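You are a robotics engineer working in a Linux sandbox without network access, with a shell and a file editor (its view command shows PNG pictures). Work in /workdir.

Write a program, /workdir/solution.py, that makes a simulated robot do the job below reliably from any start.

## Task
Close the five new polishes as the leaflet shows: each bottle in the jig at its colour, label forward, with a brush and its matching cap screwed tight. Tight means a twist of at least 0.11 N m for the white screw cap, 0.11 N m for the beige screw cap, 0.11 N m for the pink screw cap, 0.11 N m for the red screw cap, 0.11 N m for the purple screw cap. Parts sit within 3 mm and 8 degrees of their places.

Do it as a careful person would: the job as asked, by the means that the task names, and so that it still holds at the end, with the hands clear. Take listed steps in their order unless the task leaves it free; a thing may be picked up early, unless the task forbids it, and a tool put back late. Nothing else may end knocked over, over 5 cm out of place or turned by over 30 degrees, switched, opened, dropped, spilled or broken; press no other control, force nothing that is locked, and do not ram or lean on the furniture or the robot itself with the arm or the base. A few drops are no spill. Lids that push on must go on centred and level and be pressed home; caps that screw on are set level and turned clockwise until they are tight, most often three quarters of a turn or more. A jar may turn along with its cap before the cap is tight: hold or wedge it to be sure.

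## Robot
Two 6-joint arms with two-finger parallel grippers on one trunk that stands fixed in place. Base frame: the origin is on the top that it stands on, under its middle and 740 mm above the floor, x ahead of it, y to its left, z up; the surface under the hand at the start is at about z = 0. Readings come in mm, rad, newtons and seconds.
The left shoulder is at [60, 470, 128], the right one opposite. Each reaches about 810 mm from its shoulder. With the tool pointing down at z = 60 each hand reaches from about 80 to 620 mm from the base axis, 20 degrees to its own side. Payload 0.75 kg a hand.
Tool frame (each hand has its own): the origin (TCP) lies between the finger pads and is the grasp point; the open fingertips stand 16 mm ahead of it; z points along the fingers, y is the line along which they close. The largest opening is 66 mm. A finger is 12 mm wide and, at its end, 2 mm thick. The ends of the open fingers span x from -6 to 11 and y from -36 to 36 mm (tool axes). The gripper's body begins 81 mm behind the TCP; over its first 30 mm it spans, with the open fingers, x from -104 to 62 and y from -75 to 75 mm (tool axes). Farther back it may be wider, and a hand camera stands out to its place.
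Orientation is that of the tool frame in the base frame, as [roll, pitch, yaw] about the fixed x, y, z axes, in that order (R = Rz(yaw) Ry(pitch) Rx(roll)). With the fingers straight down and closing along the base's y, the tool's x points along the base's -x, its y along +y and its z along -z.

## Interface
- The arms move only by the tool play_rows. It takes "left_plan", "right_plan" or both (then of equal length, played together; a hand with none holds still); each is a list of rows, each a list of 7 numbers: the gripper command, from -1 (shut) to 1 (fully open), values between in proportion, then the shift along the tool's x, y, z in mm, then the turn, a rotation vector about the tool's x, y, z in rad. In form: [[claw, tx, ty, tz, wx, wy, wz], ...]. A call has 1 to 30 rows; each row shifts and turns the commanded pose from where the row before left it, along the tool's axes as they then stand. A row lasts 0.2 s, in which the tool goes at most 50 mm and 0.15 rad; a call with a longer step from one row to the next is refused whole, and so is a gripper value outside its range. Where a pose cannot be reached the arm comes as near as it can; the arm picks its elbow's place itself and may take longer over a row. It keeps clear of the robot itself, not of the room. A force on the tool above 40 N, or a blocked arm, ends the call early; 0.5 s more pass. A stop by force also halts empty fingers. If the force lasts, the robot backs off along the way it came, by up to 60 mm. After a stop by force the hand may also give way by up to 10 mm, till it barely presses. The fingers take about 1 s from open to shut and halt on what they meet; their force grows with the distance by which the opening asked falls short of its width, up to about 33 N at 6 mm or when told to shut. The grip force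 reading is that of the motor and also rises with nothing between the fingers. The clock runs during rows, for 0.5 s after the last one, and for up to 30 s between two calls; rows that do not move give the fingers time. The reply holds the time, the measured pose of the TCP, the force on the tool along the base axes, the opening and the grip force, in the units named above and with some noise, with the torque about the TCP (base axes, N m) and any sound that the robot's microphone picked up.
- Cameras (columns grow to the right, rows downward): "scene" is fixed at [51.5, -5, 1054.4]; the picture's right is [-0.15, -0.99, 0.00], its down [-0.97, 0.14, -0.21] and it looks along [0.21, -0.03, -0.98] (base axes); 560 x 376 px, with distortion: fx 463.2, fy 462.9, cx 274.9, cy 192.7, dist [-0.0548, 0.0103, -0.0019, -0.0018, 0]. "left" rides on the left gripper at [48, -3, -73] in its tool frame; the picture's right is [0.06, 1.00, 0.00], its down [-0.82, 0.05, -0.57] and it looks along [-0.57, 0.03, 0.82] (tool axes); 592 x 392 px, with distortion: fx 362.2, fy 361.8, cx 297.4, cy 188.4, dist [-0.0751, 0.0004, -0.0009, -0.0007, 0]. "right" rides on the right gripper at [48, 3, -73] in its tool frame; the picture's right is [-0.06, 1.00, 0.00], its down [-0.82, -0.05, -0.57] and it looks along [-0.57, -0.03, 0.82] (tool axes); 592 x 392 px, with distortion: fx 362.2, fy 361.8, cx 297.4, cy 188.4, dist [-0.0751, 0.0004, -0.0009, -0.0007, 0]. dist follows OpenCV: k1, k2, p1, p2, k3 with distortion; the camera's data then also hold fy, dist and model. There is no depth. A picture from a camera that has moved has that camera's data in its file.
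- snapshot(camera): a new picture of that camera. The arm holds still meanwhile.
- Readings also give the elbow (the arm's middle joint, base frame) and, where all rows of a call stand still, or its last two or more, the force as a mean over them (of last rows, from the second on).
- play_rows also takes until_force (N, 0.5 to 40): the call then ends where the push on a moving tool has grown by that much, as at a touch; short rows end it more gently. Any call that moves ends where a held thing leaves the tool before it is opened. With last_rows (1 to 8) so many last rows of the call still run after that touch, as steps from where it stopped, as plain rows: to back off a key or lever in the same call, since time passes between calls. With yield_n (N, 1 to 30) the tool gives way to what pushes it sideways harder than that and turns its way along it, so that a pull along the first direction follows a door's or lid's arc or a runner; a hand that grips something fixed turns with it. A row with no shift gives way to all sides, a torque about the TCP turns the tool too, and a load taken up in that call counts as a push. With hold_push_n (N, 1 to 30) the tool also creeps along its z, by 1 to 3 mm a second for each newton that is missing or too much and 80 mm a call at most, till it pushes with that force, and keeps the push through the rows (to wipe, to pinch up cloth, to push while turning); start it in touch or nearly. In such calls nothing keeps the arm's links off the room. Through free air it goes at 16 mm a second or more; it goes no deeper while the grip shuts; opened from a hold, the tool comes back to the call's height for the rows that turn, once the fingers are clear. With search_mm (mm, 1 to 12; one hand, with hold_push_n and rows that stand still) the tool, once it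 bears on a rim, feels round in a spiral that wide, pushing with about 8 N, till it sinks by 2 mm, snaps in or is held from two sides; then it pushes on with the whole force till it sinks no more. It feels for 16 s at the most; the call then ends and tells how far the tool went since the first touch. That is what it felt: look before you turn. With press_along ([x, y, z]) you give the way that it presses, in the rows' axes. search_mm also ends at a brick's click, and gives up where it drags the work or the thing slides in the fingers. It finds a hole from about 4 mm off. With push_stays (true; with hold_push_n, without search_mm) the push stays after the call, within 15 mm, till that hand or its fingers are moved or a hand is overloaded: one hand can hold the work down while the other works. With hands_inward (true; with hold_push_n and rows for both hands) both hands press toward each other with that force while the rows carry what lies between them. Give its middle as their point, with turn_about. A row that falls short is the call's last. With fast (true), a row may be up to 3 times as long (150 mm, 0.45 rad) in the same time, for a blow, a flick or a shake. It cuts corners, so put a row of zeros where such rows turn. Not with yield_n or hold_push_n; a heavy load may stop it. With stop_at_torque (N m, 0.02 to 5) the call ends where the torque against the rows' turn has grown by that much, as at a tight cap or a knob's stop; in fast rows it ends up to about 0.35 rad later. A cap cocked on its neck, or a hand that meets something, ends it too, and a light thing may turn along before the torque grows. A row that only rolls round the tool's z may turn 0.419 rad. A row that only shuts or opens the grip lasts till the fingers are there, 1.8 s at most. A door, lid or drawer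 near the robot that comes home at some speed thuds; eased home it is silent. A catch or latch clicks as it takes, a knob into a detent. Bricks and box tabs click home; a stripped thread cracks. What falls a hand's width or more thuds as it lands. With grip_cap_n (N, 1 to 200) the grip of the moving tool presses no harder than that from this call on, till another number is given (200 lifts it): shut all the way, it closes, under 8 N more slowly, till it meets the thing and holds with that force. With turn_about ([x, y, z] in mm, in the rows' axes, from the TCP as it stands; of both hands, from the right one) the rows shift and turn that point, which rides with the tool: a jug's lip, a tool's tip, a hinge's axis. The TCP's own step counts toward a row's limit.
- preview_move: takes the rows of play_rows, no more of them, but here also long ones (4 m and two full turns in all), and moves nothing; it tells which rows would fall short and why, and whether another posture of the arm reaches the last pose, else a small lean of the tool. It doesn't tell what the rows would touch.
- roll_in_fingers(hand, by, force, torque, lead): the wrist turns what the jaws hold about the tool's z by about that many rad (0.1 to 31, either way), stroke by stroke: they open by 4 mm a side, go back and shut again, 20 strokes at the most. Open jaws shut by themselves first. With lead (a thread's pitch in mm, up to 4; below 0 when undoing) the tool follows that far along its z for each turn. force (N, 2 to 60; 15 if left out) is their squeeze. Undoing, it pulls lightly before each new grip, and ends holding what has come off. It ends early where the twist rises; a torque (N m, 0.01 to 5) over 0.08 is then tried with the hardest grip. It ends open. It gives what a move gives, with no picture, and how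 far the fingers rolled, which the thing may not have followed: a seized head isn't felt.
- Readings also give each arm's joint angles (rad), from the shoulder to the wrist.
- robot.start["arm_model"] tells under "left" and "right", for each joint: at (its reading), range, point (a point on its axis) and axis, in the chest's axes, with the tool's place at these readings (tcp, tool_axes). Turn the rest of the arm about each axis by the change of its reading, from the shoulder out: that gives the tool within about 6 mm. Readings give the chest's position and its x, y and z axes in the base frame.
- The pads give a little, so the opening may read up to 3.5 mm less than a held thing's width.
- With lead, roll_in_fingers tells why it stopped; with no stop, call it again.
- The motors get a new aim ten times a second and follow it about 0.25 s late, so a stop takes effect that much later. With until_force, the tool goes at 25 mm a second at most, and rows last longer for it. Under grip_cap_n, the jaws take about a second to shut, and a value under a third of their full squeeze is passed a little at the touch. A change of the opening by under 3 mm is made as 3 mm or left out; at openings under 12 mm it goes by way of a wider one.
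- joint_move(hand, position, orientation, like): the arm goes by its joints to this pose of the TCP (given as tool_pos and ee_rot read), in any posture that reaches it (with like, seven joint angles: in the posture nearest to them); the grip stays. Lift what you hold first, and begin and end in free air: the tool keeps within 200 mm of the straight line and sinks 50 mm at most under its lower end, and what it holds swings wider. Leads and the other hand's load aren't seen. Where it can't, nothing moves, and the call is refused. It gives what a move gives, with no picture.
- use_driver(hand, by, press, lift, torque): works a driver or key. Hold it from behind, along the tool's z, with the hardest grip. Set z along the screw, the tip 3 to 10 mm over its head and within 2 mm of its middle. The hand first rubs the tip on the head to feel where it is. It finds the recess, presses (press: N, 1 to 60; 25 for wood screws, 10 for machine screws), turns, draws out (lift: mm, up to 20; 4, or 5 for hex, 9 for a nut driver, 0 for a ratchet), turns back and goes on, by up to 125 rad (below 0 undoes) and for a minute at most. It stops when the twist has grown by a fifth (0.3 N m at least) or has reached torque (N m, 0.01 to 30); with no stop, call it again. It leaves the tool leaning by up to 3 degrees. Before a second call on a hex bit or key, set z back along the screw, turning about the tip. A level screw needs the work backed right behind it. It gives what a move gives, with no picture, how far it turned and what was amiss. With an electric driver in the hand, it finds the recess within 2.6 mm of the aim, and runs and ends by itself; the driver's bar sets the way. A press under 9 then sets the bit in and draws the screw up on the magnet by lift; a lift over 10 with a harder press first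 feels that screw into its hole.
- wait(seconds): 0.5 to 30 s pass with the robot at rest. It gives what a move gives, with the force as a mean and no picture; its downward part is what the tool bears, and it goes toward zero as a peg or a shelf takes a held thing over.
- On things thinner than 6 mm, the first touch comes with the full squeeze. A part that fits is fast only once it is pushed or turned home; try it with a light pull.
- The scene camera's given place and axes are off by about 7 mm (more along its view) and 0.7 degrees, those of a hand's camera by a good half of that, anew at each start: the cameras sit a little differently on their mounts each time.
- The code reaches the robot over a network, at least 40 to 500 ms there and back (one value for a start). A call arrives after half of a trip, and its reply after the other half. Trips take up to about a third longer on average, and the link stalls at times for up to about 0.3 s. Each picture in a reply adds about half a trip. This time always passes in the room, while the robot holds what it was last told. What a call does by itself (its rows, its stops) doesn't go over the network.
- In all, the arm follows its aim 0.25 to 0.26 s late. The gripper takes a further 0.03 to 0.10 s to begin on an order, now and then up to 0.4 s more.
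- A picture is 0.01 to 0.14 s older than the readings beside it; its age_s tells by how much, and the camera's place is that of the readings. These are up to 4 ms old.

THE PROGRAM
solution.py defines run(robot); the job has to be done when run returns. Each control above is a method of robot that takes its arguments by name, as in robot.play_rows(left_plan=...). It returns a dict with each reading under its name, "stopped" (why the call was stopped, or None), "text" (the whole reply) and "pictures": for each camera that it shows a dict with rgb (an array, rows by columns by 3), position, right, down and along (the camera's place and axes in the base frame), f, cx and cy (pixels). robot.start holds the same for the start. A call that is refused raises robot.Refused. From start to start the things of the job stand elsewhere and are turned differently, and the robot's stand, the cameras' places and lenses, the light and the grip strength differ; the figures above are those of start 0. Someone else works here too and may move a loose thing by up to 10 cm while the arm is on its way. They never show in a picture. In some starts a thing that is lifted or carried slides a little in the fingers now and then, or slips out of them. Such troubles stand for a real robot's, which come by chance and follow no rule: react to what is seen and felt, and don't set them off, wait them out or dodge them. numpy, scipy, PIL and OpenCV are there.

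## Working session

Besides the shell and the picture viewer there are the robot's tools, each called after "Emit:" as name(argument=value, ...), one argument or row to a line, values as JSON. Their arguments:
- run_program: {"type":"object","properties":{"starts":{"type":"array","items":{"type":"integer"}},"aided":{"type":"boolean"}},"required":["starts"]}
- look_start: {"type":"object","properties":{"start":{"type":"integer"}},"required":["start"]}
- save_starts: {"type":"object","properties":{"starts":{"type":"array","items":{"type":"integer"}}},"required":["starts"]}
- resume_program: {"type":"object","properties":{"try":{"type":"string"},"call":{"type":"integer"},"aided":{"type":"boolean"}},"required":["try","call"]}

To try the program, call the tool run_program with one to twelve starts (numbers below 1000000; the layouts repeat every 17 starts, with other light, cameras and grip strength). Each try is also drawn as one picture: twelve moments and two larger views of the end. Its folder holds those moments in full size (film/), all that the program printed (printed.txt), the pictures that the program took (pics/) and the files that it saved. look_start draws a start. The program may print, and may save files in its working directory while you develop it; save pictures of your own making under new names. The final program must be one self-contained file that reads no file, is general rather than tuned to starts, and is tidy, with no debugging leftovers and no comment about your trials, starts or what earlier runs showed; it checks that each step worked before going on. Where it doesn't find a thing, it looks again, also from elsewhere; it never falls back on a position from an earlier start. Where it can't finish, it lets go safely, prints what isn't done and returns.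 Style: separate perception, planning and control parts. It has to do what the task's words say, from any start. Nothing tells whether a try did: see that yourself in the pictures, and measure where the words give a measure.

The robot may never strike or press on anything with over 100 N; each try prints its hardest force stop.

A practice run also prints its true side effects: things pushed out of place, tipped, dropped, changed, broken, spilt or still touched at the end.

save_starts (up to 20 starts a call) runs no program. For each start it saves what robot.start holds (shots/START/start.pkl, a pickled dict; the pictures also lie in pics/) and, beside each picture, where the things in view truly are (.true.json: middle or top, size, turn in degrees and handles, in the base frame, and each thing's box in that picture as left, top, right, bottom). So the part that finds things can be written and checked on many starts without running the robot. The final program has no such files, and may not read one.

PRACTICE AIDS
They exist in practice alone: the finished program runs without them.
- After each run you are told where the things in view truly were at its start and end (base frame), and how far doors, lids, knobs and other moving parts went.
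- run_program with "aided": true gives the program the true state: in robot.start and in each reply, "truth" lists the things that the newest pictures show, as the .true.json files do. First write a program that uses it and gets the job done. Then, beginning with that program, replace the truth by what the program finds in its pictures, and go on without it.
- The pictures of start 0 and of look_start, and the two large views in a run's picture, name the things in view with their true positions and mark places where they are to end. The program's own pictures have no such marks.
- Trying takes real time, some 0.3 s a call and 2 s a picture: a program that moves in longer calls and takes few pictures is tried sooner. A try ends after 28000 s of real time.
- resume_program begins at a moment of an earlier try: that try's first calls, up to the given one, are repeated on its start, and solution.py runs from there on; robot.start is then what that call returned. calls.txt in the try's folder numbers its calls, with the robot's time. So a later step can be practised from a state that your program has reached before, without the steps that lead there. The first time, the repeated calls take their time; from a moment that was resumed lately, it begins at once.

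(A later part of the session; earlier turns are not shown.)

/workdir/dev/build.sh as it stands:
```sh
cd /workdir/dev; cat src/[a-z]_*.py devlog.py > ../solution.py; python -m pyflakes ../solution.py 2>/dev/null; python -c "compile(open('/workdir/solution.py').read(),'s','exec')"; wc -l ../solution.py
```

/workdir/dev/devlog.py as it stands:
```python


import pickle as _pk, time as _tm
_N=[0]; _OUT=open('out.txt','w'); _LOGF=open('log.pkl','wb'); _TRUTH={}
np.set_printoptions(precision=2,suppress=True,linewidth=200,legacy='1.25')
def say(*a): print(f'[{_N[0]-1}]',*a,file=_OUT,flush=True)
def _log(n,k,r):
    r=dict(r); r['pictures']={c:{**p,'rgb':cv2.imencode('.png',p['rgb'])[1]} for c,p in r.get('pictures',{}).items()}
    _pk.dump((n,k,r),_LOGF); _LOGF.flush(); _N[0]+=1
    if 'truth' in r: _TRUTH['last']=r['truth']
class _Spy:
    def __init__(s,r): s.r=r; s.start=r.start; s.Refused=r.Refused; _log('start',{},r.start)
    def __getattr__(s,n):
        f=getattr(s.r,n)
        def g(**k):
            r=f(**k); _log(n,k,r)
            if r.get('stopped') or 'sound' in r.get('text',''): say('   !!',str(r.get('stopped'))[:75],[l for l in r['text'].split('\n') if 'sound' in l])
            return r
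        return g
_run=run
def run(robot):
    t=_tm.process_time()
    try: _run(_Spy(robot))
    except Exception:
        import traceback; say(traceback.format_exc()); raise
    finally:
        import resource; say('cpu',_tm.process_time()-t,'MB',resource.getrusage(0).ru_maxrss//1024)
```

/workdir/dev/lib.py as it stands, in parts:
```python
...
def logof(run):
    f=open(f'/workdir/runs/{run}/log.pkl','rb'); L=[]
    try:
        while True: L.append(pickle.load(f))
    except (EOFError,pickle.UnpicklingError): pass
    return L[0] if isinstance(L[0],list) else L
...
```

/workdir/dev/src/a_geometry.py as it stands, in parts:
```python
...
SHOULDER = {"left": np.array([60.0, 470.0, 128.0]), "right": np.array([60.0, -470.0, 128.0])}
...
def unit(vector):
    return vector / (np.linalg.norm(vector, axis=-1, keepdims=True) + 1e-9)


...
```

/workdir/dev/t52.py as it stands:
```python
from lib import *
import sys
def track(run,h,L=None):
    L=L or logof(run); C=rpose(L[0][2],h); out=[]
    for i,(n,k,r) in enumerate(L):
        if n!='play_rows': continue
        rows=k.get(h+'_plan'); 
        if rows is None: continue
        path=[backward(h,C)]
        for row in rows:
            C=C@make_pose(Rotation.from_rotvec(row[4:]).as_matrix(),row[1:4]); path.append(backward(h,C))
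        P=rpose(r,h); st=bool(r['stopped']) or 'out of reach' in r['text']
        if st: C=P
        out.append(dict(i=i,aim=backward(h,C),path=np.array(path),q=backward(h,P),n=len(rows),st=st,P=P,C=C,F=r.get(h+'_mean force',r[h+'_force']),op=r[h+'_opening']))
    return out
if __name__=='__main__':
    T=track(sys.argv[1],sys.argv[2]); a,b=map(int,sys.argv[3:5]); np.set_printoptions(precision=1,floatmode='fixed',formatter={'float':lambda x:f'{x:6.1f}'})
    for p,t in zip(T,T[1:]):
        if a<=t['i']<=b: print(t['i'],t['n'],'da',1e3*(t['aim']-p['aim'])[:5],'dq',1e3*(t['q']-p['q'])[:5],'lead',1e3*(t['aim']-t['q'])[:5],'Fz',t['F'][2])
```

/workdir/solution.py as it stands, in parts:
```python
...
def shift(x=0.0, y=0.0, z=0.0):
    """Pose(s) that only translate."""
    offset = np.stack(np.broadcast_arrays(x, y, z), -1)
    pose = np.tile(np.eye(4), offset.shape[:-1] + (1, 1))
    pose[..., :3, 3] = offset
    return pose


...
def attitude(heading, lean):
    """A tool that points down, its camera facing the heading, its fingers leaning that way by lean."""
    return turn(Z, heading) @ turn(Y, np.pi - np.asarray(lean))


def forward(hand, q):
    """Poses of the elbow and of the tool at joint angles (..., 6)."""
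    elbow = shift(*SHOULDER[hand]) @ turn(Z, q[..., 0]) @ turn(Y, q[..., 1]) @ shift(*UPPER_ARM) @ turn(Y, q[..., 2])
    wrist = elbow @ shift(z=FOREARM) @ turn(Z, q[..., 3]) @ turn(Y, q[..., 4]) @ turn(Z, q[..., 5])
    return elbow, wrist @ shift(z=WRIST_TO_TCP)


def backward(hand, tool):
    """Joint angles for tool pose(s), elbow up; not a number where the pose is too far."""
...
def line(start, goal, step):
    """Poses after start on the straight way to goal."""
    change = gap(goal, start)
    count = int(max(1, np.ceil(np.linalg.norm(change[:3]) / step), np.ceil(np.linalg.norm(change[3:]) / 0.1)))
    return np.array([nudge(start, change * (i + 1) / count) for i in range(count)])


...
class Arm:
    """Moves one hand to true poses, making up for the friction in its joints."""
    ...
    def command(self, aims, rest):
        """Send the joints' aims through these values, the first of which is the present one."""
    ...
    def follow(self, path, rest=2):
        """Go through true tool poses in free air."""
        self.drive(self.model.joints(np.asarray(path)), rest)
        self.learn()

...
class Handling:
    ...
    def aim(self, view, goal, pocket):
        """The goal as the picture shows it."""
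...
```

```bash
cd /workdir/dev; cat > t54.py <<'EOF'
from t52 import *
np.set_printoptions(formatter={'float':lambda x:f'{x:.1f}'},linewidth=260)
for run in ('019_start0','019_start4'):
    T=track(run,'left'); i=1
    print(run,T[0]['q'])
    for j,d,n in ((4,1,14),(4,-1,20),(2,2,20),(2,-2,30),(1,2,25),(1,-2,35),(0,1,12),(0,-1,16),(3,1,12),(3,-1,16)):
        Q=np.array([t['q'] for t in T[i-1:i+n]]); dq=1e3*np.diff(Q,axis=0); i+=n
        oth=np.abs(np.delete(dq,j,1)).max(0)
        print(j,d,dq[:,j],'others',oth)
    for dz,n in ((-1,30),(1,30),(-3,12)):
        P=np.array([t['P'][:3,3] for t in T[i-1:i+n]]); i+=n
        d=np.diff(P,axis=0); r=unit((P[0]-SHOULDER['left'])*[1,1,0])
        print('dz',dz,d[:,2]); print('   dr',d@r)
EOF
python t54.py
```

```text
019_start0 [-1.0 0.4 1.2 0.0 1.5 -0.0]
4 1 [1.0 -1.4 -1.1 1.6 -1.0 -4.5 1.3 -0.5 11.5 0.3 0.0 2.3 0.6 -0.2] others [0.6 2.2 7.1 3.5 0.6]
4 -1 [0.3 -0.2 0.0 0.6 0.3 -2.3 -0.6 -0.2 -0.3 -0.3 0.0 -2.2 -2.6 -0.2 -0.1 0.3 0.6 0.3 -1.9 -0.8] others [0.9 1.1 1.5 2.0 1.1]
2 2 [1.8 -1.3 0.4 8.7 -0.7 -1.1 1.9 8.0 5.9 1.3 0.0 0.0 1.0 5.7 3.5 1.6 0.9 4.5 2.1 1.3] others [0.9 1.6 2.0 5.7 1.6]
2 -2 [0.8 0.2 -2.3 -2.3 0.5 -1.3 -5.7 0.7 -8.4 0.6 -5.8 -1.1 -3.8 -0.8 1.3 -1.8 0.0 -6.9 -0.6 -2.5 1.3 -4.5 -5.7 -1.1 -7.6 1.6 -5.7 -0.6 -3.6 -0.8] others [0.9 2.0 5.0 6.3 2.3]
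1 2 [0.5 -0.4 0.2 1.0 1.1 0.1 1.3 6.4 1.6 0.1 -0.1 -1.0 0.9 10.8 0.8 0.2 1.1 -0.2 0.0 10.5 -0.7 0.2 0.9 1.8 0.8] others [0.4 2.9 1.3 10.0 1.9]
1 -2 [-2.0 0.9 -0.3 0.5 1.4 -0.7 -0.4 -0.4 -0.1 0.8 -0.0 -0.6 -0.6 -0.2 -0.2 -0.8 -1.8 -0.2 -1.1 -0.9 0.2 -5.8 0.2 -2.7 -0.4 -0.7 -9.3 -0.4 -1.1 1.0 -1.3 -0.8 -0.9 -4.7 -0.2] others [1.2 4.7 4.4 6.9 2.1]
0 1 [0.3 0.0 -0.2 0.0 0.4 0.2 2.3 2.8 0.2 2.0 0.2 1.9] others [2.5 3.4 0.7 8.6 2.3]
0 -1 [0.3 0.2 0.1 -0.0 -0.1 0.2 -0.2 0.0 -5.8 -0.1 -0.7 -0.1 -1.8 -2.2 -0.1 -1.0] others [1.6 2.5 2.0 4.6 4.0]
3 1 [-0.0 0.1 5.1 2.1 0.0 0.0 0.0 -0.0 0.0 0.0 -0.0 0.0] others [1.5 1.2 1.7 2.4 3.9]
3 -1 [-0.0 0.0 0.0 -0.0 0.0 0.0 0.0 -0.9 0.0 -0.0 1.1 0.0 -7.0 -2.0 0.0 0.1] others [1.1 1.1 1.6 2.6 2.5]
dz -1 [-0.1 -0.2 -0.1 -1.2 -0.6 -0.9 -0.3 -1.6 -0.7 -1.4 -0.2 -0.2 -0.3 -2.3 -0.2 -0.7 -0.3 -0.7 -2.3 -0.3 -0.4 -0.5 -1.3 -0.5 -0.3 -1.1 -0.4 -1.9 -0.4 -0.9]
   dr [0.3 0.0 0.4 0.0 0.2 -0.3 0.0 -0.1 0.1 0.2 -0.1 0.4 0.4 -0.8 -0.1 0.5 -0.1 0.2 -0.6 0.4 -0.1 0.6 -0.2 -0.1 0.5 0.1 0.1 -0.5 0.2 0.3]
dz 1 [-0.4 -0.5 -0.2 -0.1 0.0 0.1 0.2 0.4 0.5 0.6 0.5 1.2 1.2 0.4 0.3 1.3 0.4 0.5 1.4 0.6 0.5 1.1 0.4 1.3 0.9 0.9 0.7 0.7 0.6 3.1]
   dr [-0.2 -0.1 -0.2 -0.9 -0.4 -0.8 -0.4 -0.2 0.1 0.3 -0.4 0.1 0.4 -0.4 -0.4 0.3 0.0 -0.4 0.4 -0.3 -0.1 -0.3 0.1 -0.1 0.0 -0.3 0.2 -0.1 0.2 0.5]
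dz -3 [0.1 -1.3 -2.7 -1.3 -4.0 -1.9 -1.5 -2.3 -1.7 -3.3 -2.1 -3.0]
   dr [1.1 0.5 -0.1 0.7 -0.8 0.3 0.5 -0.5 0.4 -0.4 0.6 -0.2]
019_start4 [-1.0 0.4 1.3 0.0 1.5 -0.0]
4 1 [1.0 0.8 -1.1 0.5 -2.5 -0.0 0.2 9.6 0.5 0.5 0.0 0.2 0.0 1.3] others [0.3 3.4 4.0 0.4 1.1]
4 -1 [-0.3 0.0 0.2 0.0 -0.8 0.0 -3.4 -3.9 0.5 -0.3 0.0 -0.1 0.0 0.5 -0.9 0.1 0.5 -0.2 -1.9 -2.1] others [0.6 1.6 2.4 0.2 0.6]
2 2 [0.0 -1.5 -0.3 11.0 4.0 1.4 3.7 3.6 -0.8 0.3 5.1 1.5 2.4 1.1 0.3 3.6 1.1 2.9 1.4 3.4] others [0.5 1.8 0.2 8.4 1.2]
2 -2 [1.1 1.0 -1.2 -2.3 -0.8 -5.7 1.0 -1.8 -8.7 -2.0 -2.2 -0.3 -3.6 -1.6 -0.7 -0.5 0.8 -7.1 -5.4 1.0 -4.7 -1.3 -6.4 0.5 -1.1 -4.6 -1.4 -4.6 -0.7 -6.0] others [0.6 2.7 1.6 8.3 0.9]
1 2 [0.5 -1.2 -0.1 1.9 -0.1 1.3 3.2 -0.2 1.3 -0.2 0.4 8.6 0.4 1.6 0.0 4.1 0.0 0.6 5.9 0.1 0.7 4.0 1.7 0.0 3.3] others [1.1 3.4 3.1 5.8 1.3]
1 -2 [2.1 -0.5 0.0 -0.5 0.3 -0.0 -0.9 0.5 0.1 -0.1 -0.8 -0.1 -0.3 -0.5 -0.5 -1.9 0.7 -1.7 -5.7 1.0 -0.7 -1.7 -0.1 -1.9 -9.5 -0.1 -0.7 -0.7 -0.7 -0.4 0.3 -2.3 -4.7 -4.6 -0.4] others [3.0 4.1 5.0 8.5 4.5]
0 1 [0.3 0.9 0.6 2.1 0.5 2.3 0.5 1.5 0.1 0.0 2.2 2.8] others [1.9 3.8 2.0 2.2 2.9]
0 -1 [0.1 0.0 -0.2 -1.4 -0.2 -1.8 -1.9 -1.7 -0.3 -0.8 -1.3 -0.5 -0.1 -1.3 -1.1 -1.0] others [1.4 2.2 0.1 2.2 5.2]
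3 1 [0.0 5.0 -0.0 0.0 -2.0 -0.0 6.0 -0.0 0.0 0.1 -0.0 2.0] others [3.1 2.0 2.9 2.6 1.5]
3 -1 [-0.0 0.0 -0.0 0.0 -0.0 0.0 0.0 0.0 0.0 0.0 -8.0 0.0 0.0 -2.0 0.0 0.0] others [0.9 0.4 1.4 0.6 1.1]
dz -1 [0.0 -0.1 -0.7 -0.2 -0.8 -1.0 -0.5 0.0 -1.1 -1.0 -1.1 -0.9 -1.1 -0.8 -1.0 -0.3 -0.5 -1.4 -0.7 -0.8 -1.4 -1.1 -1.5 -0.3 -0.6 -0.7 -0.8 -0.9 -0.6 -1.2]
   dr [0.0 0.3 0.0 0.1 0.4 0.0 0.2 0.1 0.1 -0.0 -0.2 -0.0 -0.1 0.3 0.2 0.0 0.1 0.1 -0.0 -0.3 0.1 -0.2 -0.2 0.4 -0.2 0.1 0.4 0.2 -0.1 -0.0]
dz 1 [-0.4 -0.2 -0.2 -0.1 0.1 0.7 0.9 0.5 0.0 0.6 0.3 2.5 0.6 0.4 0.3 1.2 0.2 0.3 1.3 0.4 0.3 1.0 1.8 1.2 0.3 0.2 1.4 0.5 0.4 1.3]
   dr [-0.1 -0.4 -0.4 -0.4 -0.6 -0.1 -0.2 -0.1 -0.0 -0.0 -0.1 0.4 0.1 -0.1 0.0 0.2 -0.1 -0.5 0.1 0.1 -0.9 -0.0 0.5 0.3 0.0 -0.5 0.1 0.1 -0.6 0.0]
dz -3 [0.3 -0.3 -3.5 -2.3 -2.5 -1.6 -0.6 -2.3 -2.9 -2.1 -2.8 -3.5]
   dr [0.6 1.2 -0.6 0.0 0.2 0.1 0.7 -0.3 0.5 -0.5 -0.1 0.0]
```

```bash
cd /workdir/dev; cat > t55.py <<'EOF'
from t52 import *
run=sys.argv[1]; a,b=map(int,sys.argv[2:4])
T=track(run,'left')
f=lambda v,p: ' '.join(f'{x:{p}}' for x in v)
e=lambda P: (Rotation.from_matrix(P[:3,:3]).as_euler('xyz')*1e3+[0,0,0])%[6283.185,1e9,1e9]-[3000,0,0] 
for t in T[a:b]:
    r=lambda P: 1e3*(Rotation.from_matrix(P[:3,:3]).as_euler('xyz')%[2*np.pi,99,99]*[1,0,0]+Rotation.from_matrix(P[:3,:3]).as_euler('xyz')*[0,1,1])
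    print(t['i'],'C',f(t['C'][:3,3],'6.1f'),f(r(t['C']),'6.1f'),'| P',f(t['P'][:3,3],'6.1f'),f(r(t['P']),'6.1f'),'| lead',f(1e3*(t['aim']-t['q']),'5.1f'))
EOF
python t55.py 019_start0 0 22; echo; python t55.py 019_start0 85 110
```

```text
1 C  299.3   60.3  142.4 3139.5  -16.3 2138.0 | P  299.8   60.1  149.1 3137.0   -3.0 2142.0 | lead   0.6  10.9   5.2  -3.0  -2.9   5.0
2 C  299.2   60.5  142.4 3139.4  -17.3 2138.0 | P  299.7   60.2  148.6 3137.0   -5.0 2142.0 | lead   0.7   9.7   5.4  -2.9  -2.9   5.0
3 C  299.1   60.7  142.4 3139.4  -18.3 2138.0 | P  299.6   60.2  148.2 3137.0   -5.0 2142.0 | lead   0.9   9.7   4.0  -2.9  -0.5   5.2
4 C  299.0   60.8  142.4 3139.3  -19.3 2138.0 | P  299.5   60.2  147.9 3137.0   -5.0 2142.0 | lead   1.0   9.8   2.8  -2.9   1.5   5.4
5 C  298.9   61.0  142.4 3139.3  -20.3 2138.0 | P  299.8   60.2  147.4 3137.0   -7.0 2142.0 | lead   0.5   7.6   4.7  -2.8   0.9   4.8
6 C  298.8   61.2  142.4 3139.2  -21.3 2138.0 | P  299.7   60.2  147.1 3137.0   -7.0 2142.0 | lead   0.6   7.6   3.6  -2.8   2.9   4.9
7 C  298.7   61.4  142.4 3139.2  -22.3 2138.0 | P  299.2   60.8  145.3 3137.0   -9.0 2142.0 | lead   0.9   8.3  -3.5  -2.7   8.4   5.2
8 C  298.6   61.5  142.4 3139.2  -23.3 2138.0 | P  299.2   60.7  145.2 3137.0  -10.0 2142.0 | lead   1.0   7.2  -2.1  -2.6   8.1   5.3
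9 C  298.5   61.7  142.4 3139.1  -24.3 2138.0 | P  299.2   60.8  145.1 3137.0  -10.0 2142.0 | lead   0.9   7.5  -2.9  -2.6   9.6   5.2
10 C  298.4   61.9  142.4 3139.1  -25.3 2138.0 | P  297.6   62.0  145.1 3140.0  -21.0 2142.0 | lead   1.0   6.3  -1.0   0.9  -0.9   5.0
11 C  298.3   62.1  142.4 3139.0  -26.3 2138.0 | P  297.7   61.9  145.1 3140.0  -21.0 2142.0 | lead   1.0   5.8  -0.2   0.9  -0.2   4.9
12 C  298.2   62.2  142.4 3139.0  -27.3 2138.0 | P  297.7   61.9  145.1 3140.0  -21.0 2142.0 | lead   1.0   5.8  -0.2   0.9   0.8   4.9
13 C  298.1   62.4  142.5 3139.0  -28.3 2138.0 | P  297.3   62.9  144.3 3140.0  -26.0 2142.0 | lead   0.5   5.7  -2.9   1.1  -0.5   4.5
14 C  298.0   62.6  142.5 3138.9  -29.3 2138.0 | P  297.4   62.8  144.4 3140.0  -26.0 2142.0 | lead   0.5   5.2  -1.8   1.1  -0.1   4.4
15 C  297.9   62.7  142.5 3138.9  -30.3 2138.0 | P  297.5   62.8  144.3 3140.0  -26.0 2142.0 | lead   0.3   5.0  -1.7   1.1   1.1   4.2
16 C  298.0   62.6  142.5 3138.9  -29.3 2138.0 | P  297.5   62.7  144.3 3138.0  -26.0 2142.0 | lead   1.2   4.6  -1.1  -0.9  -0.2   5.3
17 C  298.1   62.4  142.5 3139.0  -28.3 2138.0 | P  297.6   62.7  144.2 3138.0  -26.0 2142.0 | lead   1.0   4.4  -1.1  -0.9  -1.0   5.1
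18 C  298.2   62.2  142.4 3139.0  -27.3 2138.0 | P  297.6   62.7  144.2 3138.0  -26.0 2142.0 | lead   1.0   4.4  -1.1  -0.9  -2.0   5.1
19 C  298.3   62.1  142.4 3139.0  -26.3 2138.0 | P  297.7   62.6  144.3 3138.0  -26.0 2142.0 | lead   1.0   3.9  -0.0  -0.9  -3.6   5.0
20 C  298.4   61.9  142.4 3139.1  -25.3 2138.0 | P  297.8   62.5  144.3 3138.0  -26.0 2142.0 | lead   0.9   3.4   0.8  -0.9  -5.0   5.0
21 C  298.5   61.7  142.4 3139.1  -24.3 2138.0 | P  298.1   61.8  144.4 3138.0  -23.0 2141.0 | lead   1.1   2.8   2.1  -1.1  -3.7   4.3
22 C  298.6   61.5  142.4 3139.2  -23.3 2138.0 | P  298.1   61.8  144.2 3138.0  -23.0 2141.0 | lead   1.1   2.8   1.5  -1.1  -4.0   4.3

86 C  302.3   55.3  147.4 3140.5    7.7 2138.0 | P  302.4   55.8  148.7 3138.0    6.0 2143.0 | lead   0.2   0.5   3.5  -2.4  -5.8   5.5
87 C  302.3   55.2  146.4 3140.4    5.7 2138.0 | P  302.4   55.7  148.7 3138.0    7.0 2141.0 | lead   0.3   3.0   2.8  -2.5  -4.6   3.6
88 C  302.3   55.2  145.5 3140.3    3.7 2138.0 | P  303.0   55.1  148.5 3138.0   11.0 2141.0 | lead  -0.0   4.8   2.3  -2.6   0.0   3.2
89 C  302.3   55.2  144.5 3140.2    1.7 2138.0 | P  303.2   54.7  148.2 3138.0   12.0 2141.0 | lead   0.0   5.8   3.0  -2.7   1.4   3.3
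90 C  302.3   55.2  143.6 3140.1   -0.3 2138.0 | P  303.1   54.6  147.7 3138.0   11.0 2141.0 | lead   0.3   6.7   3.0  -2.6   1.5   3.6
91 C  302.3   55.1  142.6 3140.0   -2.3 2138.0 | P  303.1   54.6  147.4 3138.0   11.0 2141.0 | lead   0.3   8.6   2.2  -2.6   2.4   3.6
92 C  302.4   55.1  141.6 3140.0   -4.3 2138.0 | P  303.4   54.2  146.9 3138.0   12.0 2141.0 | lead   0.2   9.3   2.6  -2.7   4.3   3.5
93 C  302.4   55.1  140.7 3139.9   -6.3 2138.0 | P  302.9   55.1  143.5 3138.0    0.0 2142.0 | lead  -0.1   4.9   1.6  -2.1  -0.3   4.2
94 C  302.4   55.0  139.7 3139.8   -8.3 2137.9 | P  302.9   55.1  143.4 3138.0   -2.0 2142.0 | lead  -0.1   5.4   3.7  -2.0  -2.9   4.1
95 C  302.4   55.0  138.7 3139.7  -10.3 2137.9 | P  302.9   55.1  143.2 3138.0   -2.0 2142.0 | lead  -0.2   7.3   3.2  -2.0  -2.2   4.1
96 C  302.4   55.0  137.8 3139.6  -12.3 2137.9 | P  302.7   55.1  142.5 3138.0   -2.0 2142.0 | lead   0.2   9.4   0.6  -2.0   0.2   4.5
97 C  302.4   55.0  136.8 3139.5  -14.3 2137.9 | P  303.0   54.7  142.1 3138.0    2.0 2142.0 | lead   0.1  12.4  -2.3  -2.2   6.1   4.5
98 C  302.4   55.0  135.9 3139.5  -16.3 2137.9 | P  303.2   54.6  141.7 3138.0    2.0 2142.0 | lead  -0.1  13.5  -2.2  -2.2   6.9   4.2
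99 C  302.4   55.0  134.9 3139.4  -18.3 2137.9 | P  302.8   55.4  136.8 3136.0  -14.0 2141.0 | lead   0.3   4.7  -1.2  -3.5   0.7   3.7
100 C  302.4   54.9  133.9 3139.3  -20.3 2137.9 | P  302.8   55.4  136.7 3136.0  -15.0 2141.0 | lead   0.3   5.9  -0.3  -3.5  -0.5   3.7
101 C  302.4   54.9  133.0 3139.2  -22.3 2137.9 | P  302.9   55.2  136.4 3136.0  -14.0 2141.0 | lead   0.3   7.7  -1.0  -3.5   1.4   3.8
102 C  302.4   54.9  132.0 3139.1  -24.3 2137.9 | P  303.1   54.8  135.9 3137.0  -13.0 2142.0 | lead  -0.0   8.6  -0.8  -2.5   3.4   4.3
103 C  302.4   54.9  131.1 3139.0  -26.3 2137.9 | P  303.1   54.9  135.6 3137.0  -13.0 2142.0 | lead  -0.2  10.8  -2.1  -2.5   4.5   4.2
104 C  302.4   54.9  130.1 3139.0  -28.3 2137.9 | P  303.2   54.6  134.7 3138.0  -11.0 2142.0 | lead  -0.4  12.7  -5.1  -1.6   9.6   3.9
105 C  302.4   54.9  129.1 3138.9  -30.3 2137.9 | P  302.4   56.0  130.1 3136.0  -30.0 2143.0 | lead   0.0   4.2  -3.7  -2.7  -0.4   5.4
106 C  302.4   54.9  128.2 3138.8  -32.3 2137.9 | P  302.5   55.8  130.2 3136.0  -28.0 2143.0 | lead   0.1   7.0  -4.5  -2.8   1.7   5.5
107 C  302.4   54.9  127.2 3138.7  -34.3 2137.9 | P  302.6   55.8  130.1 3136.0  -28.0 2143.0 | lead  -0.1   8.7  -4.5  -2.8   1.9   5.3
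108 C  302.4   54.9  126.3 3138.6  -36.3 2137.9 | P  302.7   55.6  129.9 3136.0  -28.0 2143.0 | lead  -0.1   9.8  -3.6  -2.8   2.0   5.3
109 C  302.4   54.9  125.3 3138.5  -38.3 2137.9 | P  303.1   54.9  129.3 3136.0  -26.0 2143.0 | lead  -0.0  10.0  -2.6  -2.9   4.8   5.4
110 C  302.4   54.9  124.3 3138.5  -40.3 2137.9 | P  303.3   54.6  128.9 3136.0  -25.0 2143.0 | lead  -0.1  11.2  -2.6  -3.0   6.6   5.4
```

```bash
cd /workdir/dev; cat > exp3.py <<'EOF'


def _run(robot):
    arm=Arm(robot,'left')
    goal=shift(300,60,150)@attitude(-1.0,0.0)
    arm.follow(line(arm.pose,goal,30),rest=3)
    for amp in (0.012,0.025,0.05):
        def to(a):
            arm.command([arm.aim,a+[0,0,0,0,0,amp],a],2)
        for j,d,n in ((4,1,10),(4,-1,12),(2,2,10),(2,-2,14),(1,2,14),(1,-2,18)):
            for i in range(n):
                a=arm.aim.copy(); a[j]+=d*1e-3; to(a)
        for dz,n in ((-1,16),(1,16)):
            for i in range(n): to(backward('left',shift(z=dz)@forward('left',arm.aim)[1]))
EOF
sh build.sh; cat exp3.py >> ../solution.py
cat > t54.py <<'EOF'
from t52 import *
np.set_printoptions(formatter={'float':lambda x:f'{x:.1f}'},linewidth=260)
for run in sys.argv[1:]:
  T=track(run,'left'); i=1
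  for amp in (0.012,0.025,0.05):
    print(run,amp)
    for j,d,n in ((4,1,10),(4,-1,12),(2,2,10),(2,-2,14),(1,2,14),(1,-2,18)):
        Q=np.array([t['q'] for t in T[i-1:i+n]]); dq=1e3*np.diff(Q,axis=0); i+=n
        oth=np.abs(np.delete(dq,j,1)).max(0)
        print(j,d,dq[:,j],'others',oth,'lead',1e3*(T[i-1]['aim']-T[i-1]['q']))
    for dz,n in ((-1,16),(1,16)):
        P=np.array([t['P'][:3,3] for t in T[i-1:i+n]]); i+=n
        d=np.diff(P,axis=0); r=unit((P[0]-SHOULDER['left'])*[1,1,0])
        print('dz',dz,d[:,2]); print('   dr',d@r)
EOF
```

```text
1833 ../solution.py
```

Emit:
run_program(
  starts=[0],
  aided=true,
)

```text
start 0: the program ran to its end; ended at 526 s after 331 calls; force stops 0; side effects: none; picture: runs/020_start0/film.png
truly, at the start (base frame, mm): capping jig middle [300.0, 0.0, 12.0], turned -90.0 degrees; square white bottle middle [274.0, 268.0, 34.0], turned -90.0 degrees; polish brush middle [353.0, -194.0, 38.0], turned -90.0 degrees; square beige bottle middle [346.0, 206.0, 34.0], turned -90.0 degrees; polish brush middle [353.0, -231.0, 38.0], turned -90.0 degrees; square pink bottle middle [299.0, 327.0, 34.0], turned -11.0 degrees; polish brush middle [353.0, -268.0, 38.0], turned -90.0 degrees; square red bottle middle [322.0, 264.0, 34.0], turned -15.0 degrees; polish brush middle [353.0, -305.0, 38.0], turned -90.0 degrees; square purple bottle middle [274.0, 206.0, 34.0], turned -90.0 degrees; polish brush middle [353.0, -342.0, 38.0], turned -90.0 degrees; white screw cap middle [167.0, -364.0, 11.0], turned 11.0 degrees; beige screw cap middle [185.0, -128.0, 11.0], turned 110.0 degrees; pink screw cap middle [354.0, -421.0, 11.0], turned 170.0 degrees; red screw cap middle [166.0, -220.0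, 11.0], turned 17.0 degrees; purple screw cap middle [283.0, -280.0, 19.0], turned 10.0 degrees
truly, at the end (base frame, mm): capping jig middle [300.0, 0.0, 12.0], turned -90.0 degrees; square white bottle middle [274.0, 268.0, 34.0], turned -90.0 degrees; polish brush middle [353.0, -194.0, 38.0], turned -90.0 degrees; square beige bottle middle [346.0, 206.0, 34.0], turned -90.0 degrees; polish brush middle [353.0, -231.0, 38.0], turned -90.0 degrees; square pink bottle middle [299.0, 327.0, 34.0], turned -11.0 degrees; polish brush middle [353.0, -268.0, 38.0], turned -90.0 degrees; square red bottle middle [322.0, 264.0, 34.0], turned -15.0 degrees; polish brush middle [353.0, -305.0, 38.0], turned -90.0 degrees; square purple bottle middle [274.0, 206.0, 34.0], turned -90.0 degrees; polish brush middle [353.0, -342.0, 38.0], turned -90.0 degrees; white screw cap middle [167.0, -364.0, 11.0], turned 11.0 degrees; beige screw cap middle [185.0, -128.0, 11.0], turned 110.0 degrees; pink screw cap middle [354.0, -421.0, 11.0], turned 170.0 degrees; red screw cap middle [166.0, -220.0, 11.0], turned 17.0 degrees; purple screw cap middle [283.0, -280.0, 19.0], turned 10.0 degrees
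```

```bash
cd /workdir/dev; python t54.py 020_start0
```

```text
020_start0 0.012
4 1 [-3.5 -0.1 -0.9 -0.6 7.0 6.1 -6.4 3.5 0.1 -0.3] others [0.5 3.1 3.1 6.2 9.3] lead [0.4 3.8 -0.7 -1.4 2.2 -6.4]
4 -1 [2.6 0.2 -0.3 -0.3 -2.3 0.2 0.3 -0.3 -2.6 0.2 -0.7 0.3] others [0.3 1.5 2.1 0.1 7.3] lead [0.6 1.7 0.6 -1.4 -7.0 -4.3]
2 2 [-1.5 2.9 2.7 1.8 0.9 -0.5 7.4 1.3 2.5 1.3] others [0.5 1.2 1.0 3.7 2.4] lead [0.8 1.0 1.8 -3.1 3.4 -3.7]
2 -2 [-1.3 1.5 0.0 -0.8 -0.3 -6.3 -0.9 -7.2 -1.1 1.3 -6.4 -1.1 0.5 -5.2] others [0.9 1.8 1.8 5.7 8.4] lead [1.2 -1.2 1.1 -2.6 -5.6 3.4]
1 2 [-0.7 0.3 -0.3 0.5 0.1 0.6 0.4 8.6 0.6 1.3 1.8 2.0 1.9 1.7] others [0.7 2.3 1.2 7.4 5.9] lead [0.5 8.0 -2.5 -0.9 0.8 0.7]
1 -2 [1.5 -0.1 0.3 0.2 -0.0 -0.7 0.4 -0.4 -0.8 -0.1 -0.7 -1.3 -0.6 0.4 -2.0 -0.2 -1.6 -0.4] others [0.7 1.9 2.1 3.7 7.2] lead [0.4 -22.0 1.6 -3.3 -4.5 -3.3]
dz -1 [0.5 0.3 0.1 0.0 0.1 0.0 -1.8 0.0 -0.1 -0.3 -1.4 -0.7 -0.5 -0.2 -1.6 -0.2]
   dr [0.3 0.4 0.8 0.1 0.3 0.3 -0.7 0.1 0.3 0.2 -0.2 -0.2 0.4 -0.2 -0.3 -0.1]
dz 1 [-0.1 0.1 0.1 0.1 0.3 0.4 1.2 0.5 0.4 1.6 1.8 0.5 0.5 0.6 1.5 1.0]
   dr [-0.1 0.0 -0.2 -0.4 0.1 -0.8 -0.4 -0.2 -0.3 0.5 0.3 -0.1 -0.1 -0.3 -0.0 0.1]
020_start0 0.025
4 1 [1.5 0.2 3.2 0.9 -2.1 2.7 -1.4 4.7 2.9 1.8] others [1.0 1.8 2.1 2.9 7.9] lead [-0.4 -8.5 5.5 0.5 -6.7 -2.4]
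4 -1 [-5.5 -0.2 -1.1 0.3 -0.0 3.0 -0.4 -2.5 -4.4 0.2 -4.1 -0.3] others [0.8 1.9 2.4 4.2 7.0] lead [0.5 -6.6 6.6 -2.2 -3.8 0.7]
2 2 [0.5 6.6 0.5 4.1 4.1 -1.3 2.1 2.9 3.6 4.5] others [0.7 1.4 2.0 3.2 4.1] lead [0.2 -4.3 -1.0 -1.4 3.5 2.4]
2 -2 [0.6 -1.6 0.3 -5.5 -4.2 0.9 -4.5 -2.2 -2.8 -5.0 -0.0 0.9 -0.8 -3.8] others [1.1 1.6 3.2 5.0 7.5] lead [0.2 -3.6 -1.2 -0.2 -4.9 -4.8]
1 2 [0.9 -1.0 0.5 0.9 1.6 3.0 0.6 -0.2 0.7 3.7 1.2 2.1 1.6 0.8] others [0.7 4.4 1.9 5.7 6.9] lead [0.3 8.2 2.7 -1.8 -1.7 -1.4]
1 -2 [1.0 -0.4 2.0 0.1 0.2 -0.8 -0.4 -0.7 1.1 -2.9 -0.1 -0.1 -0.7 -0.4 0.5 -2.3 -2.4 -4.4] others [0.7 4.3 2.2 8.5 9.8] lead [1.0 -17.2 4.4 -6.3 -4.2 1.5]
dz -1 [0.4 0.2 -0.5 -0.4 0.0 0.0 -1.0 -1.2 0.0 -0.2 -1.6 -0.9 -1.3 -0.2 -3.1 0.0]
   dr [-0.3 0.7 0.8 0.5 -0.1 -0.1 -0.7 0.5 -0.1 0.1 0.1 0.1 0.1 0.1 -1.1 0.0]
dz 1 [0.0 0.1 0.4 1.5 0.2 0.5 0.4 2.4 0.4 0.2 0.8 1.2 0.4 1.2 1.1 1.1]
   dr [-0.1 -0.1 -0.9 -0.4 0.0 0.0 0.1 0.3 -0.3 -0.2 -0.1 -0.1 0.2 -0.3 0.1 -0.1]
020_start0 0.05
4 1 [-1.0 8.0 0.9 6.3 -1.8 1.1 0.3 -2.6 0.3 -0.1] others [1.1 1.7 5.0 4.1 7.0] lead [0.3 -7.6 8.5 -2.4 -3.7 -1.5]
4 -1 [0.3 0.3 0.1 -0.1 -5.5 -0.4 -0.0 -0.1 0.3 -8.1 1.4 -0.4] others [0.8 0.6 1.0 2.1 5.9] lead [0.1 -6.9 7.6 -4.9 -3.5 -1.4]
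2 2 [0.9 4.5 4.5 0.6 1.1 4.0 1.6 0.2 0.5 2.4] others [1.0 1.1 2.2 3.8 4.0] lead [0.7 -4.9 7.1 -2.2 -4.0 -1.1]
2 -2 [-0.8 0.4 -0.6 -0.3 -4.0 -0.3 -1.4 -4.8 0.1 -3.2 -2.7 -0.9 -0.7 -5.7] others [0.7 1.3 4.2 5.4 9.8] lead [0.5 -4.2 3.9 -3.1 -1.4 -6.3]
1 2 [0.3 -0.5 1.0 1.1 0.5 1.7 4.5 0.4 0.1 0.1 1.9 2.8 1.3 -0.2] others [1.0 2.1 4.0 4.6 7.2] lead [0.9 9.1 3.0 -4.7 3.1 -8.6]
1 -2 [0.3 0.1 1.7 -0.4 0.5 -1.2 0.5 0.5 -1.2 0.3 -1.9 1.8 -1.7 -0.1 0.0 -1.6 -0.8 -3.8] others [1.0 3.9 4.1 6.4 8.2] lead [1.4 -20.1 9.8 -5.0 -4.5 -6.2]
dz -1 [0.2 0.2 0.0 -0.2 -2.7 0.0 0.1 -0.1 0.0 -2.0 -0.1 -0.9 -0.2 -1.6 -0.9 -0.2]
   dr [-0.2 0.6 -0.1 0.6 -0.4 -0.7 0.3 -0.1 -0.0 0.5 -0.1 0.4 0.2 -0.5 0.3 0.1]
dz 1 [-0.3 0.0 0.2 0.2 0.5 0.4 2.0 0.3 2.0 0.1 1.4 0.5 0.4 0.6 0.9 2.0]
   dr [-0.9 -0.0 -0.1 -0.6 -0.6 -0.1 0.7 -0.6 -0.2 0.7 -0.3 -0.5 0.1 -0.3 0.1 0.3]
```

```bash
cd /workdir/dev; cat > t55.py <<'EOF'
from t52 import *
run=sys.argv[1]; a,b=map(int,sys.argv[2:4])
L=logof(run); T=track(run,'left',L)
f=lambda v,p: ' '.join(f'{x:{p}}' for x in v)
q0=T[a]['q']
for t in T[a:b]:
    r=L[t['i']][2]; ja=np.delete(r['left_joint angles'],2)
    if t is T[a]: j0=ja
    rad=unit((t['P'][:3,3]-SHOULDER['left'])*[1,1,0])
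    print(t['i'],'aim',f(1e3*(t['aim']-q0),'5.1f'),'| q',f(1e3*(t['q']-q0),'5.1f'),'| ja',f(1e3*(ja-j0),'3.0f'),'| Fr,Fz',f([np.dot(t['F'],rad),t['F'][2]],'5.2f'),'dt',round(r['t']-L[t['i']-1][2]['t'],1))
EOF
python t55.py 019_start0 90 107; echo; python t55.py 020_start0 220 243
```

```text
91 aim   0.3   8.6   2.2  -2.6   2.4   3.6 | q   0.0   0.0   0.0   0.0   0.0   0.0 | ja   0   0   0   0   0   0 | Fr,Fz -0.74  1.58 dt 1.4
92 aim   0.3  10.6   2.2  -2.6   2.4   3.6 | q   0.1   1.3  -0.4   0.0  -1.9   0.1 | ja   0   0   2   0  -2   0 | Fr,Fz  1.42  2.64 dt 1.4
93 aim   0.3  12.6   2.2  -2.6   2.4   3.6 | q   0.4   7.7   0.6  -0.5   2.7  -0.6 | ja   0   7   2   0   3   0 | Fr,Fz -4.66 -0.01 dt 1.4
94 aim   0.3  14.6   2.2  -2.6   2.4   3.6 | q   0.4   9.3  -1.6  -0.6   5.3  -0.5 | ja   0   7   2   0   3   0 | Fr,Fz -2.27  0.57 dt 1.4
95 aim   0.2  16.7   2.1  -2.6   2.4   3.6 | q   0.4   9.4  -1.0  -0.6   4.7  -0.5 | ja   0   9   2   0   3   0 | Fr,Fz  0.03  1.76 dt 1.3
96 aim   0.2  18.7   2.1  -2.6   2.4   3.6 | q   0.0   9.3   1.5  -0.6   2.2  -0.9 | ja  -2   9   2   0   2   0 | Fr,Fz  0.86  2.17 dt 1.4
97 aim   0.2  20.7   2.1  -2.6   2.4   3.6 | q   0.1   8.3   4.4  -0.4  -3.7  -0.9 | ja  -2   9   3   0  -2   0 | Fr,Fz  1.98  2.99 dt 1.4
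98 aim   0.2  22.7   2.1  -2.6   2.4   3.6 | q   0.3   9.1   4.4  -0.4  -4.5  -0.6 | ja  -2   9   3   0  -4   0 | Fr,Fz  0.26  2.31 dt 1.4
99 aim   0.2  24.7   2.1  -2.6   2.4   3.6 | q  -0.1  20.0   3.4   0.9   1.7  -0.2 | ja  -2  20   3   0   2   0 | Fr,Fz -6.85 -1.44 dt 1.3
100 aim   0.2  26.7   2.1  -2.6   2.4   3.6 | q  -0.1  20.8   2.4   0.9   2.9  -0.1 | ja  -2  21   3   0   2   0 | Fr,Fz -0.48  1.22 dt 1.4
101 aim   0.2  28.7   2.1  -2.6   2.4   3.6 | q  -0.1  21.0   3.0   0.9   1.0  -0.2 | ja  -2  21   3   0   2   0 | Fr,Fz  2.09  2.38 dt 1.4
102 aim   0.2  30.7   2.1  -2.6   2.4   3.6 | q   0.2  22.1   2.9  -0.0  -1.0  -0.8 | ja  -2  21   5   0  -2   0 | Fr,Fz  1.87  2.64 dt 1.4
103 aim   0.2  32.7   2.1  -2.6   2.5   3.5 | q   0.3  21.9   4.2  -0.0  -2.1  -0.7 | ja  -2  21   7   0  -4   0 | Fr,Fz  1.04  2.32 dt 1.4
104 aim   0.2  34.7   2.1  -2.6   2.5   3.5 | q   0.6  22.0   7.2  -0.9  -7.1  -0.4 | ja  -2  21   7   0  -7   0 | Fr,Fz  1.37  2.55 dt 1.3
105 aim   0.2  36.7   2.1  -2.5   2.5   3.5 | q   0.1  32.5   5.8   0.2   2.8  -1.9 | ja  -2  32   9   0   2   0 | Fr,Fz -7.99 -2.31 dt 1.4
106 aim   0.1  38.7   2.0  -2.5   2.5   3.5 | q   0.1  31.7   6.6   0.3   0.8  -2.0 | ja  -2  32   7   0   2   0 | Fr,Fz -5.40 -0.64 dt 1.4
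107 aim   0.1  40.7   2.0  -2.5   2.5   3.5 | q   0.2  32.0   6.5   0.3   0.6  -1.8 | ja  -2  32   7   0   2   0 | Fr,Fz -3.67  0.09 dt 1.4

221 aim  -0.1  -9.2  -1.3  -0.5  -2.2  -0.1 | q   0.0   0.0   0.0   0.0   0.0   0.0 | ja   0   0   0   0   0   0 | Fr,Fz -2.73 -2.53 dt 1.6
222 aim  -0.1  -9.2  -1.3  -0.5  -1.2  -0.1 | q  -1.0  -0.8  -0.1   4.1  -1.0   1.6 | ja   0  -2   0  -3   0  -1 | Fr,Fz -1.02 -1.64 dt 1.6
223 aim  -0.1  -9.2  -1.3  -0.5  -0.2  -0.1 | q  -0.7  -0.7  -4.3   1.9   7.0   6.1 | ja   0  -2  -6  -1   9  -7 | Fr,Fz -1.77 -1.33 dt 1.6
224 aim  -0.1  -9.2  -1.3  -0.5   0.8  -0.1 | q  -0.4  -0.3  -5.5   1.9   7.9  -0.5 | ja   0  -2  -6  -1   9   0 | Fr,Fz -5.24 -2.56 dt 1.5
225 aim  -0.1  -9.2  -1.3  -0.5   1.8  -0.1 | q  -0.4   0.3 -10.5   1.8  14.3   6.5 | ja   0  -2  -9  -1  14  -5 | Fr,Fz -4.88 -2.57 dt 1.6
226 aim  -0.1  -9.2  -1.3  -0.5   2.8  -0.1 | q   0.1  -0.4 -10.1  -0.1  12.5   2.1 | ja   0  -2  -9   0  14  -1 | Fr,Fz  0.72  0.03 dt 1.6
227 aim  -0.1  -9.2  -1.3  -0.5   3.8  -0.1 | q   0.3   0.3 -11.8  -0.1  13.5   2.4 | ja   0  -2 -11   0  14  -1 | Fr,Fz -2.95 -1.72 dt 1.6
228 aim  -0.1  -9.2  -1.3  -0.4   4.8  -0.1 | q   0.3   0.3 -12.1  -0.1  13.9   0.4 | ja   0  -2 -11  -1  14   0 | Fr,Fz -0.41 -1.08 dt 1.5
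229 aim  -0.1  -9.2  -1.3  -0.4   5.8  -0.1 | q  -0.7  -1.4  -9.8   2.0  11.3  -2.9 | ja   0  -2 -11  -1  14   2 | Fr,Fz -0.30 -0.93 dt 1.6
230 aim  -0.1  -9.2  -1.3  -0.4   6.8  -0.1 | q  -0.7  -1.5 -10.1   2.0  11.6  -0.9 | ja   0  -2 -11  -1  14   0 | Fr,Fz  1.26  0.11 dt 1.6
231 aim  -0.1  -9.2  -1.3  -0.4   7.8  -0.1 | q  -0.4  -1.6  -9.8   2.0  11.5   1.4 | ja   2  -2 -11  -1  14  -1 | Fr,Fz  1.52  0.42 dt 1.5
232 aim  -0.1  -9.2  -1.3  -0.4   6.8  -0.1 | q  -0.5  -1.6 -10.1   2.0  11.8  -2.6 | ja   2  -2 -11  -1  14   2 | Fr,Fz -0.05 -0.85 dt 1.6
233 aim  -0.1  -9.2  -1.3  -0.4   5.8  -0.1 | q  -0.9  -1.6 -10.4   3.0  12.2   1.9 | ja   2  -2 -11  -3  14  -1 | Fr,Fz  0.01 -1.00 dt 1.6
234 aim  -0.1  -9.2  -1.3  -0.4   4.8  -0.1 | q  -1.3  -1.6 -10.5   4.0  12.2   0.4 | ja   2  -2 -11  -3  14  -1 | Fr,Fz  1.77  0.40 dt 1.6
235 aim  -0.1  -9.2  -1.3  -0.5   3.8  -0.1 | q  -1.0  -1.7 -10.3   4.0  12.2   0.7 | ja   2  -2 -11  -3  14  -1 | Fr,Fz  1.67  0.16 dt 1.6
236 aim  -0.1  -9.2  -1.3  -0.5   2.8  -0.1 | q  -0.4  -1.8  -9.7   2.1   6.6   4.4 | ja   2  -2 -11  -3   9  -3 | Fr,Fz  3.91  1.19 dt 1.5
237 aim  -0.1  -9.2  -1.3  -0.5   1.8  -0.1 | q  -1.2  -2.1  -9.0   4.2   6.3  -1.6 | ja   2  -2 -11  -3   9   0 | Fr,Fz  1.45  0.84 dt 1.6
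238 aim  -0.1  -9.2  -1.3  -0.5   0.8  -0.1 | q  -1.2  -2.1  -9.0   4.2   6.3   0.4 | ja   2  -4  -9  -3   9  -1 | Fr,Fz  1.40  0.77 dt 1.7
239 aim  -0.1  -9.2  -1.3  -0.5  -0.2  -0.1 | q  -0.9  -2.2  -8.8   4.2   6.2  -1.3 | ja   2  -4  -9  -3   9   2 | Fr,Fz  1.56  0.59 dt 1.5
240 aim  -0.1  -9.2  -1.3  -0.5  -1.2  -0.1 | q  -0.9  -2.2  -9.1   4.2   6.5   0.7 | ja   2  -4  -9  -5   9   0 | Fr,Fz -3.31 -2.02 dt 1.6
241 aim  -0.1  -9.2  -1.3  -0.5  -2.2  -0.1 | q  -0.8  -2.9  -8.3   4.5  -1.6   2.7 | ja   2  -4 -11  -3   2  -1 | Fr,Fz  4.45  1.38 dt 1.6
242 aim  -0.1  -9.2  -1.3  -0.5  -3.2  -0.1 | q  -0.2  -2.3  -9.3   3.5  -0.3  -2.5 | ja   2  -4  -9  -5   2   4 | Fr,Fz  2.16  0.34 dt 1.6
243 aim  -0.1  -9.2  -1.3  -0.5  -4.2  -0.1 | q  -0.3  -2.3  -8.9   4.5  -0.6   1.3 | ja   2  -4  -9  -5   2   0 | Fr,Fz  1.73  0.63 dt 1.5
```

```bash
cd /workdir/dev; grep -h -B1 "does not go in" ../runs/018_start[0-9]/out.txt | grep -v "^--" | cut -c1-200 | head -40; grep -h AIM ../runs/018_start[0-9]/out.txt | awk '{print $(NF-1)}' | sort -n | awk '{a[NR]=$1} END{print a[1],a[int(NR*0.02)],a[int(NR*0.05)],a[int(NR*0.2)],a[int(NR*0.5)],NR}'
```

```text
[509]    descend 0.0 0.5/12.8(-1.5,2N) 0.7/6.3(-2.2,2N) 1.4/5.5(+2.4,6N) 2.3/4.5(+6.9,7N) 2.7/4.3(+11.2,9N) [-0.5  0.9  0. ]
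[511] SETBACK the white cap does not go in
[736]    descend 0.0 0.8/14.6(-0.9,-0N) 0.7/11.5(+1.8,-0N) 1.0/5.7(-0.0,-0N) 1.7/5.2(+5.2,5N) 1.8/5.0(+10.2,6N) [-0.9  0.3 -0.4]
[738] SETBACK the pink cap does not go in
[754]    descend 0.0 1.2/11.1(-0.0,-0N) 1.2/6.0(+0.5,-1N) 0.0/5.5(+2.5,-1N) 2.1/5.5(+8.0,3N) 2.5/5.3(+13.3,10N) [-0.4  0.5 -0.5]
[756] SETBACK the pink cap does not go in
[776]    descend 0.0 1.4/16.0(+2.5,2N) 2.7/14.4(+6.2,4N) 2.3/6.6(+3.3,2N) 1.7/5.4(+2.0,4N) 1.6/4.9(+7.0,10N) [-0.1  0.7 -0.4]
[778] SETBACK the pink cap does not go in
[799]    descend 0.0 1.2/20.2(+3.7,0N) 1.1/13.2(+1.8,1N) 0.5/8.5(-0.3,1N) 1.0/5.7(+1.4,-0N) 1.1/5.7(+5.7,3N) 1.2/5.2(+10.9,8N) [-0.8  0.7 -1.1]
[801] SETBACK the pink cap does not go in
[507]    descend 0.0 0.9/8.0(-3.9,1N) 0.2/4.2(+0.2,4N) 1.2/4.3(+4.3,7N) [-0.   0.1 -0.1]
[509] SETBACK the white cap does not go in
[528]    descend 0.0 0.2/11.7(+0.2,2N) 1.1/4.5(-1.4,1N) 1.5/5.0(+5.0,5N) 2.1/4.2(+9.2,8N) [-0.6  0.7  0.1]
[530] SETBACK the white cap does not go in
[548]    descend 0.0 0.8/11.5(-0.4,-0N) 0.3/4.7(-1.0,-0N) 1.4/4.4(+4.4,3N) 1.8/4.5(+8.9,3N) 2.1/4.6(+13.5,6N) [-0.9  0.5 -0.7]
[550] SETBACK the white cap does not go in
[645]    descend 0.0 0.4/14.2(+0.0,1N) 0.9/11.1(+1.6,2N) 1.0/5.2(-0.4,-0N) 0.6/5.1(+5.1,1N) 2.3/4.9(+9.9,7N) [-0.6 -0.   0.5]
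[647] SETBACK the beige cap does not go in
[663]    descend 0.0 1.8/14.8(+0.5,2N) 1.2/9.0(-0.8,3N) 0.3/6.1(+1.5,2N) 0.6/4.3(+1.2,4N) 2.0/3.8(+3.8,9N) [-0.5 -0.6  0.5]
[665] SETBACK the beige cap does not go in
[750]    descend 0.0 0.4/14.8(-0.2,3N) 0.2/9.3(-0.5,3N) 0.8/5.4(+0.7,4N) 1.7/5.1(+5.1,10N) [-0.8 -0.5  0.3]
[752] SETBACK the pink cap does not go in
[766]    descend 0.0 0.6/16.0(+0.2,3N) 0.8/9.6(-1.1,3N) 0.2/4.8(-0.0,3N) 2.3/5.4(+5.4,10N) [-0.5 -0.   0.6]
[768] SETBACK the pink cap does not go in
[567]    descend 0.0 0.3/14.9(-0.2,3N) 0.9/9.5(-0.4,2N) 0.5/7.3(+2.5,7N) 0.9/6.2(+5.1,11N) [0.2 0.8 0.2]
[569] SETBACK the beige cap does not go in
[662]    descend 0.0 0.8/12.7(-1.8,-0N) 1.0/9.2(+0.8,-0N) 0.4/5.0(+0.4,-1N) 0.6/4.8(+4.8,2N) 0.9/4.8(+9.6,6N) [-0.8  0.1 -0.4]
[664] SETBACK the pink cap does not go in
[111]    descend 0.0 2.8/15.9(+4.2,1N) 5.0/15.0(+8.6,8N) [2.1 1.1 0. ]
[113] SETBACK the purple bottle does not go in
[280]    descend 0.0 1.4/14.4(+2.8,1N) 0.8/13.7(+4.1,10N) [-0.2 -0.   0.4]
[282] SETBACK the white bottle does not go in
[295]    descend 0.0 1.6/13.8(+2.4,12N) 1.5/13.7(+6.9,20N) [ 0.2  0.2 -0. ]
[297] SETBACK the white bottle does not go in
[941]    descend 0.0 0.5/12.2(-1.8,1N) 0.2/8.1(-0.0,3N) 0.9/4.8(+0.8,3N) 1.8/4.8(+4.8,8N) [-0.8 -0.4  0.2]
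[943] SETBACK the purple cap does not go in
[180]    descend 0.0 3.6/13.9(+2.6,4N) 3.6/13.8(+4.5,10N) [ 0.3 -0.1  0.1]
[182] SETBACK the pink bottle does not go in
[693]    descend 0.0 1.0/14.2(+0.1,3N) 1.0/9.0(-0.5,2N) 1.6/7.4(+2.9,8N) [0.1 0.3 0.5]
[695] SETBACK the pink cap does not go in
0.0 0.0 0.0 0.52 0.71 341
```

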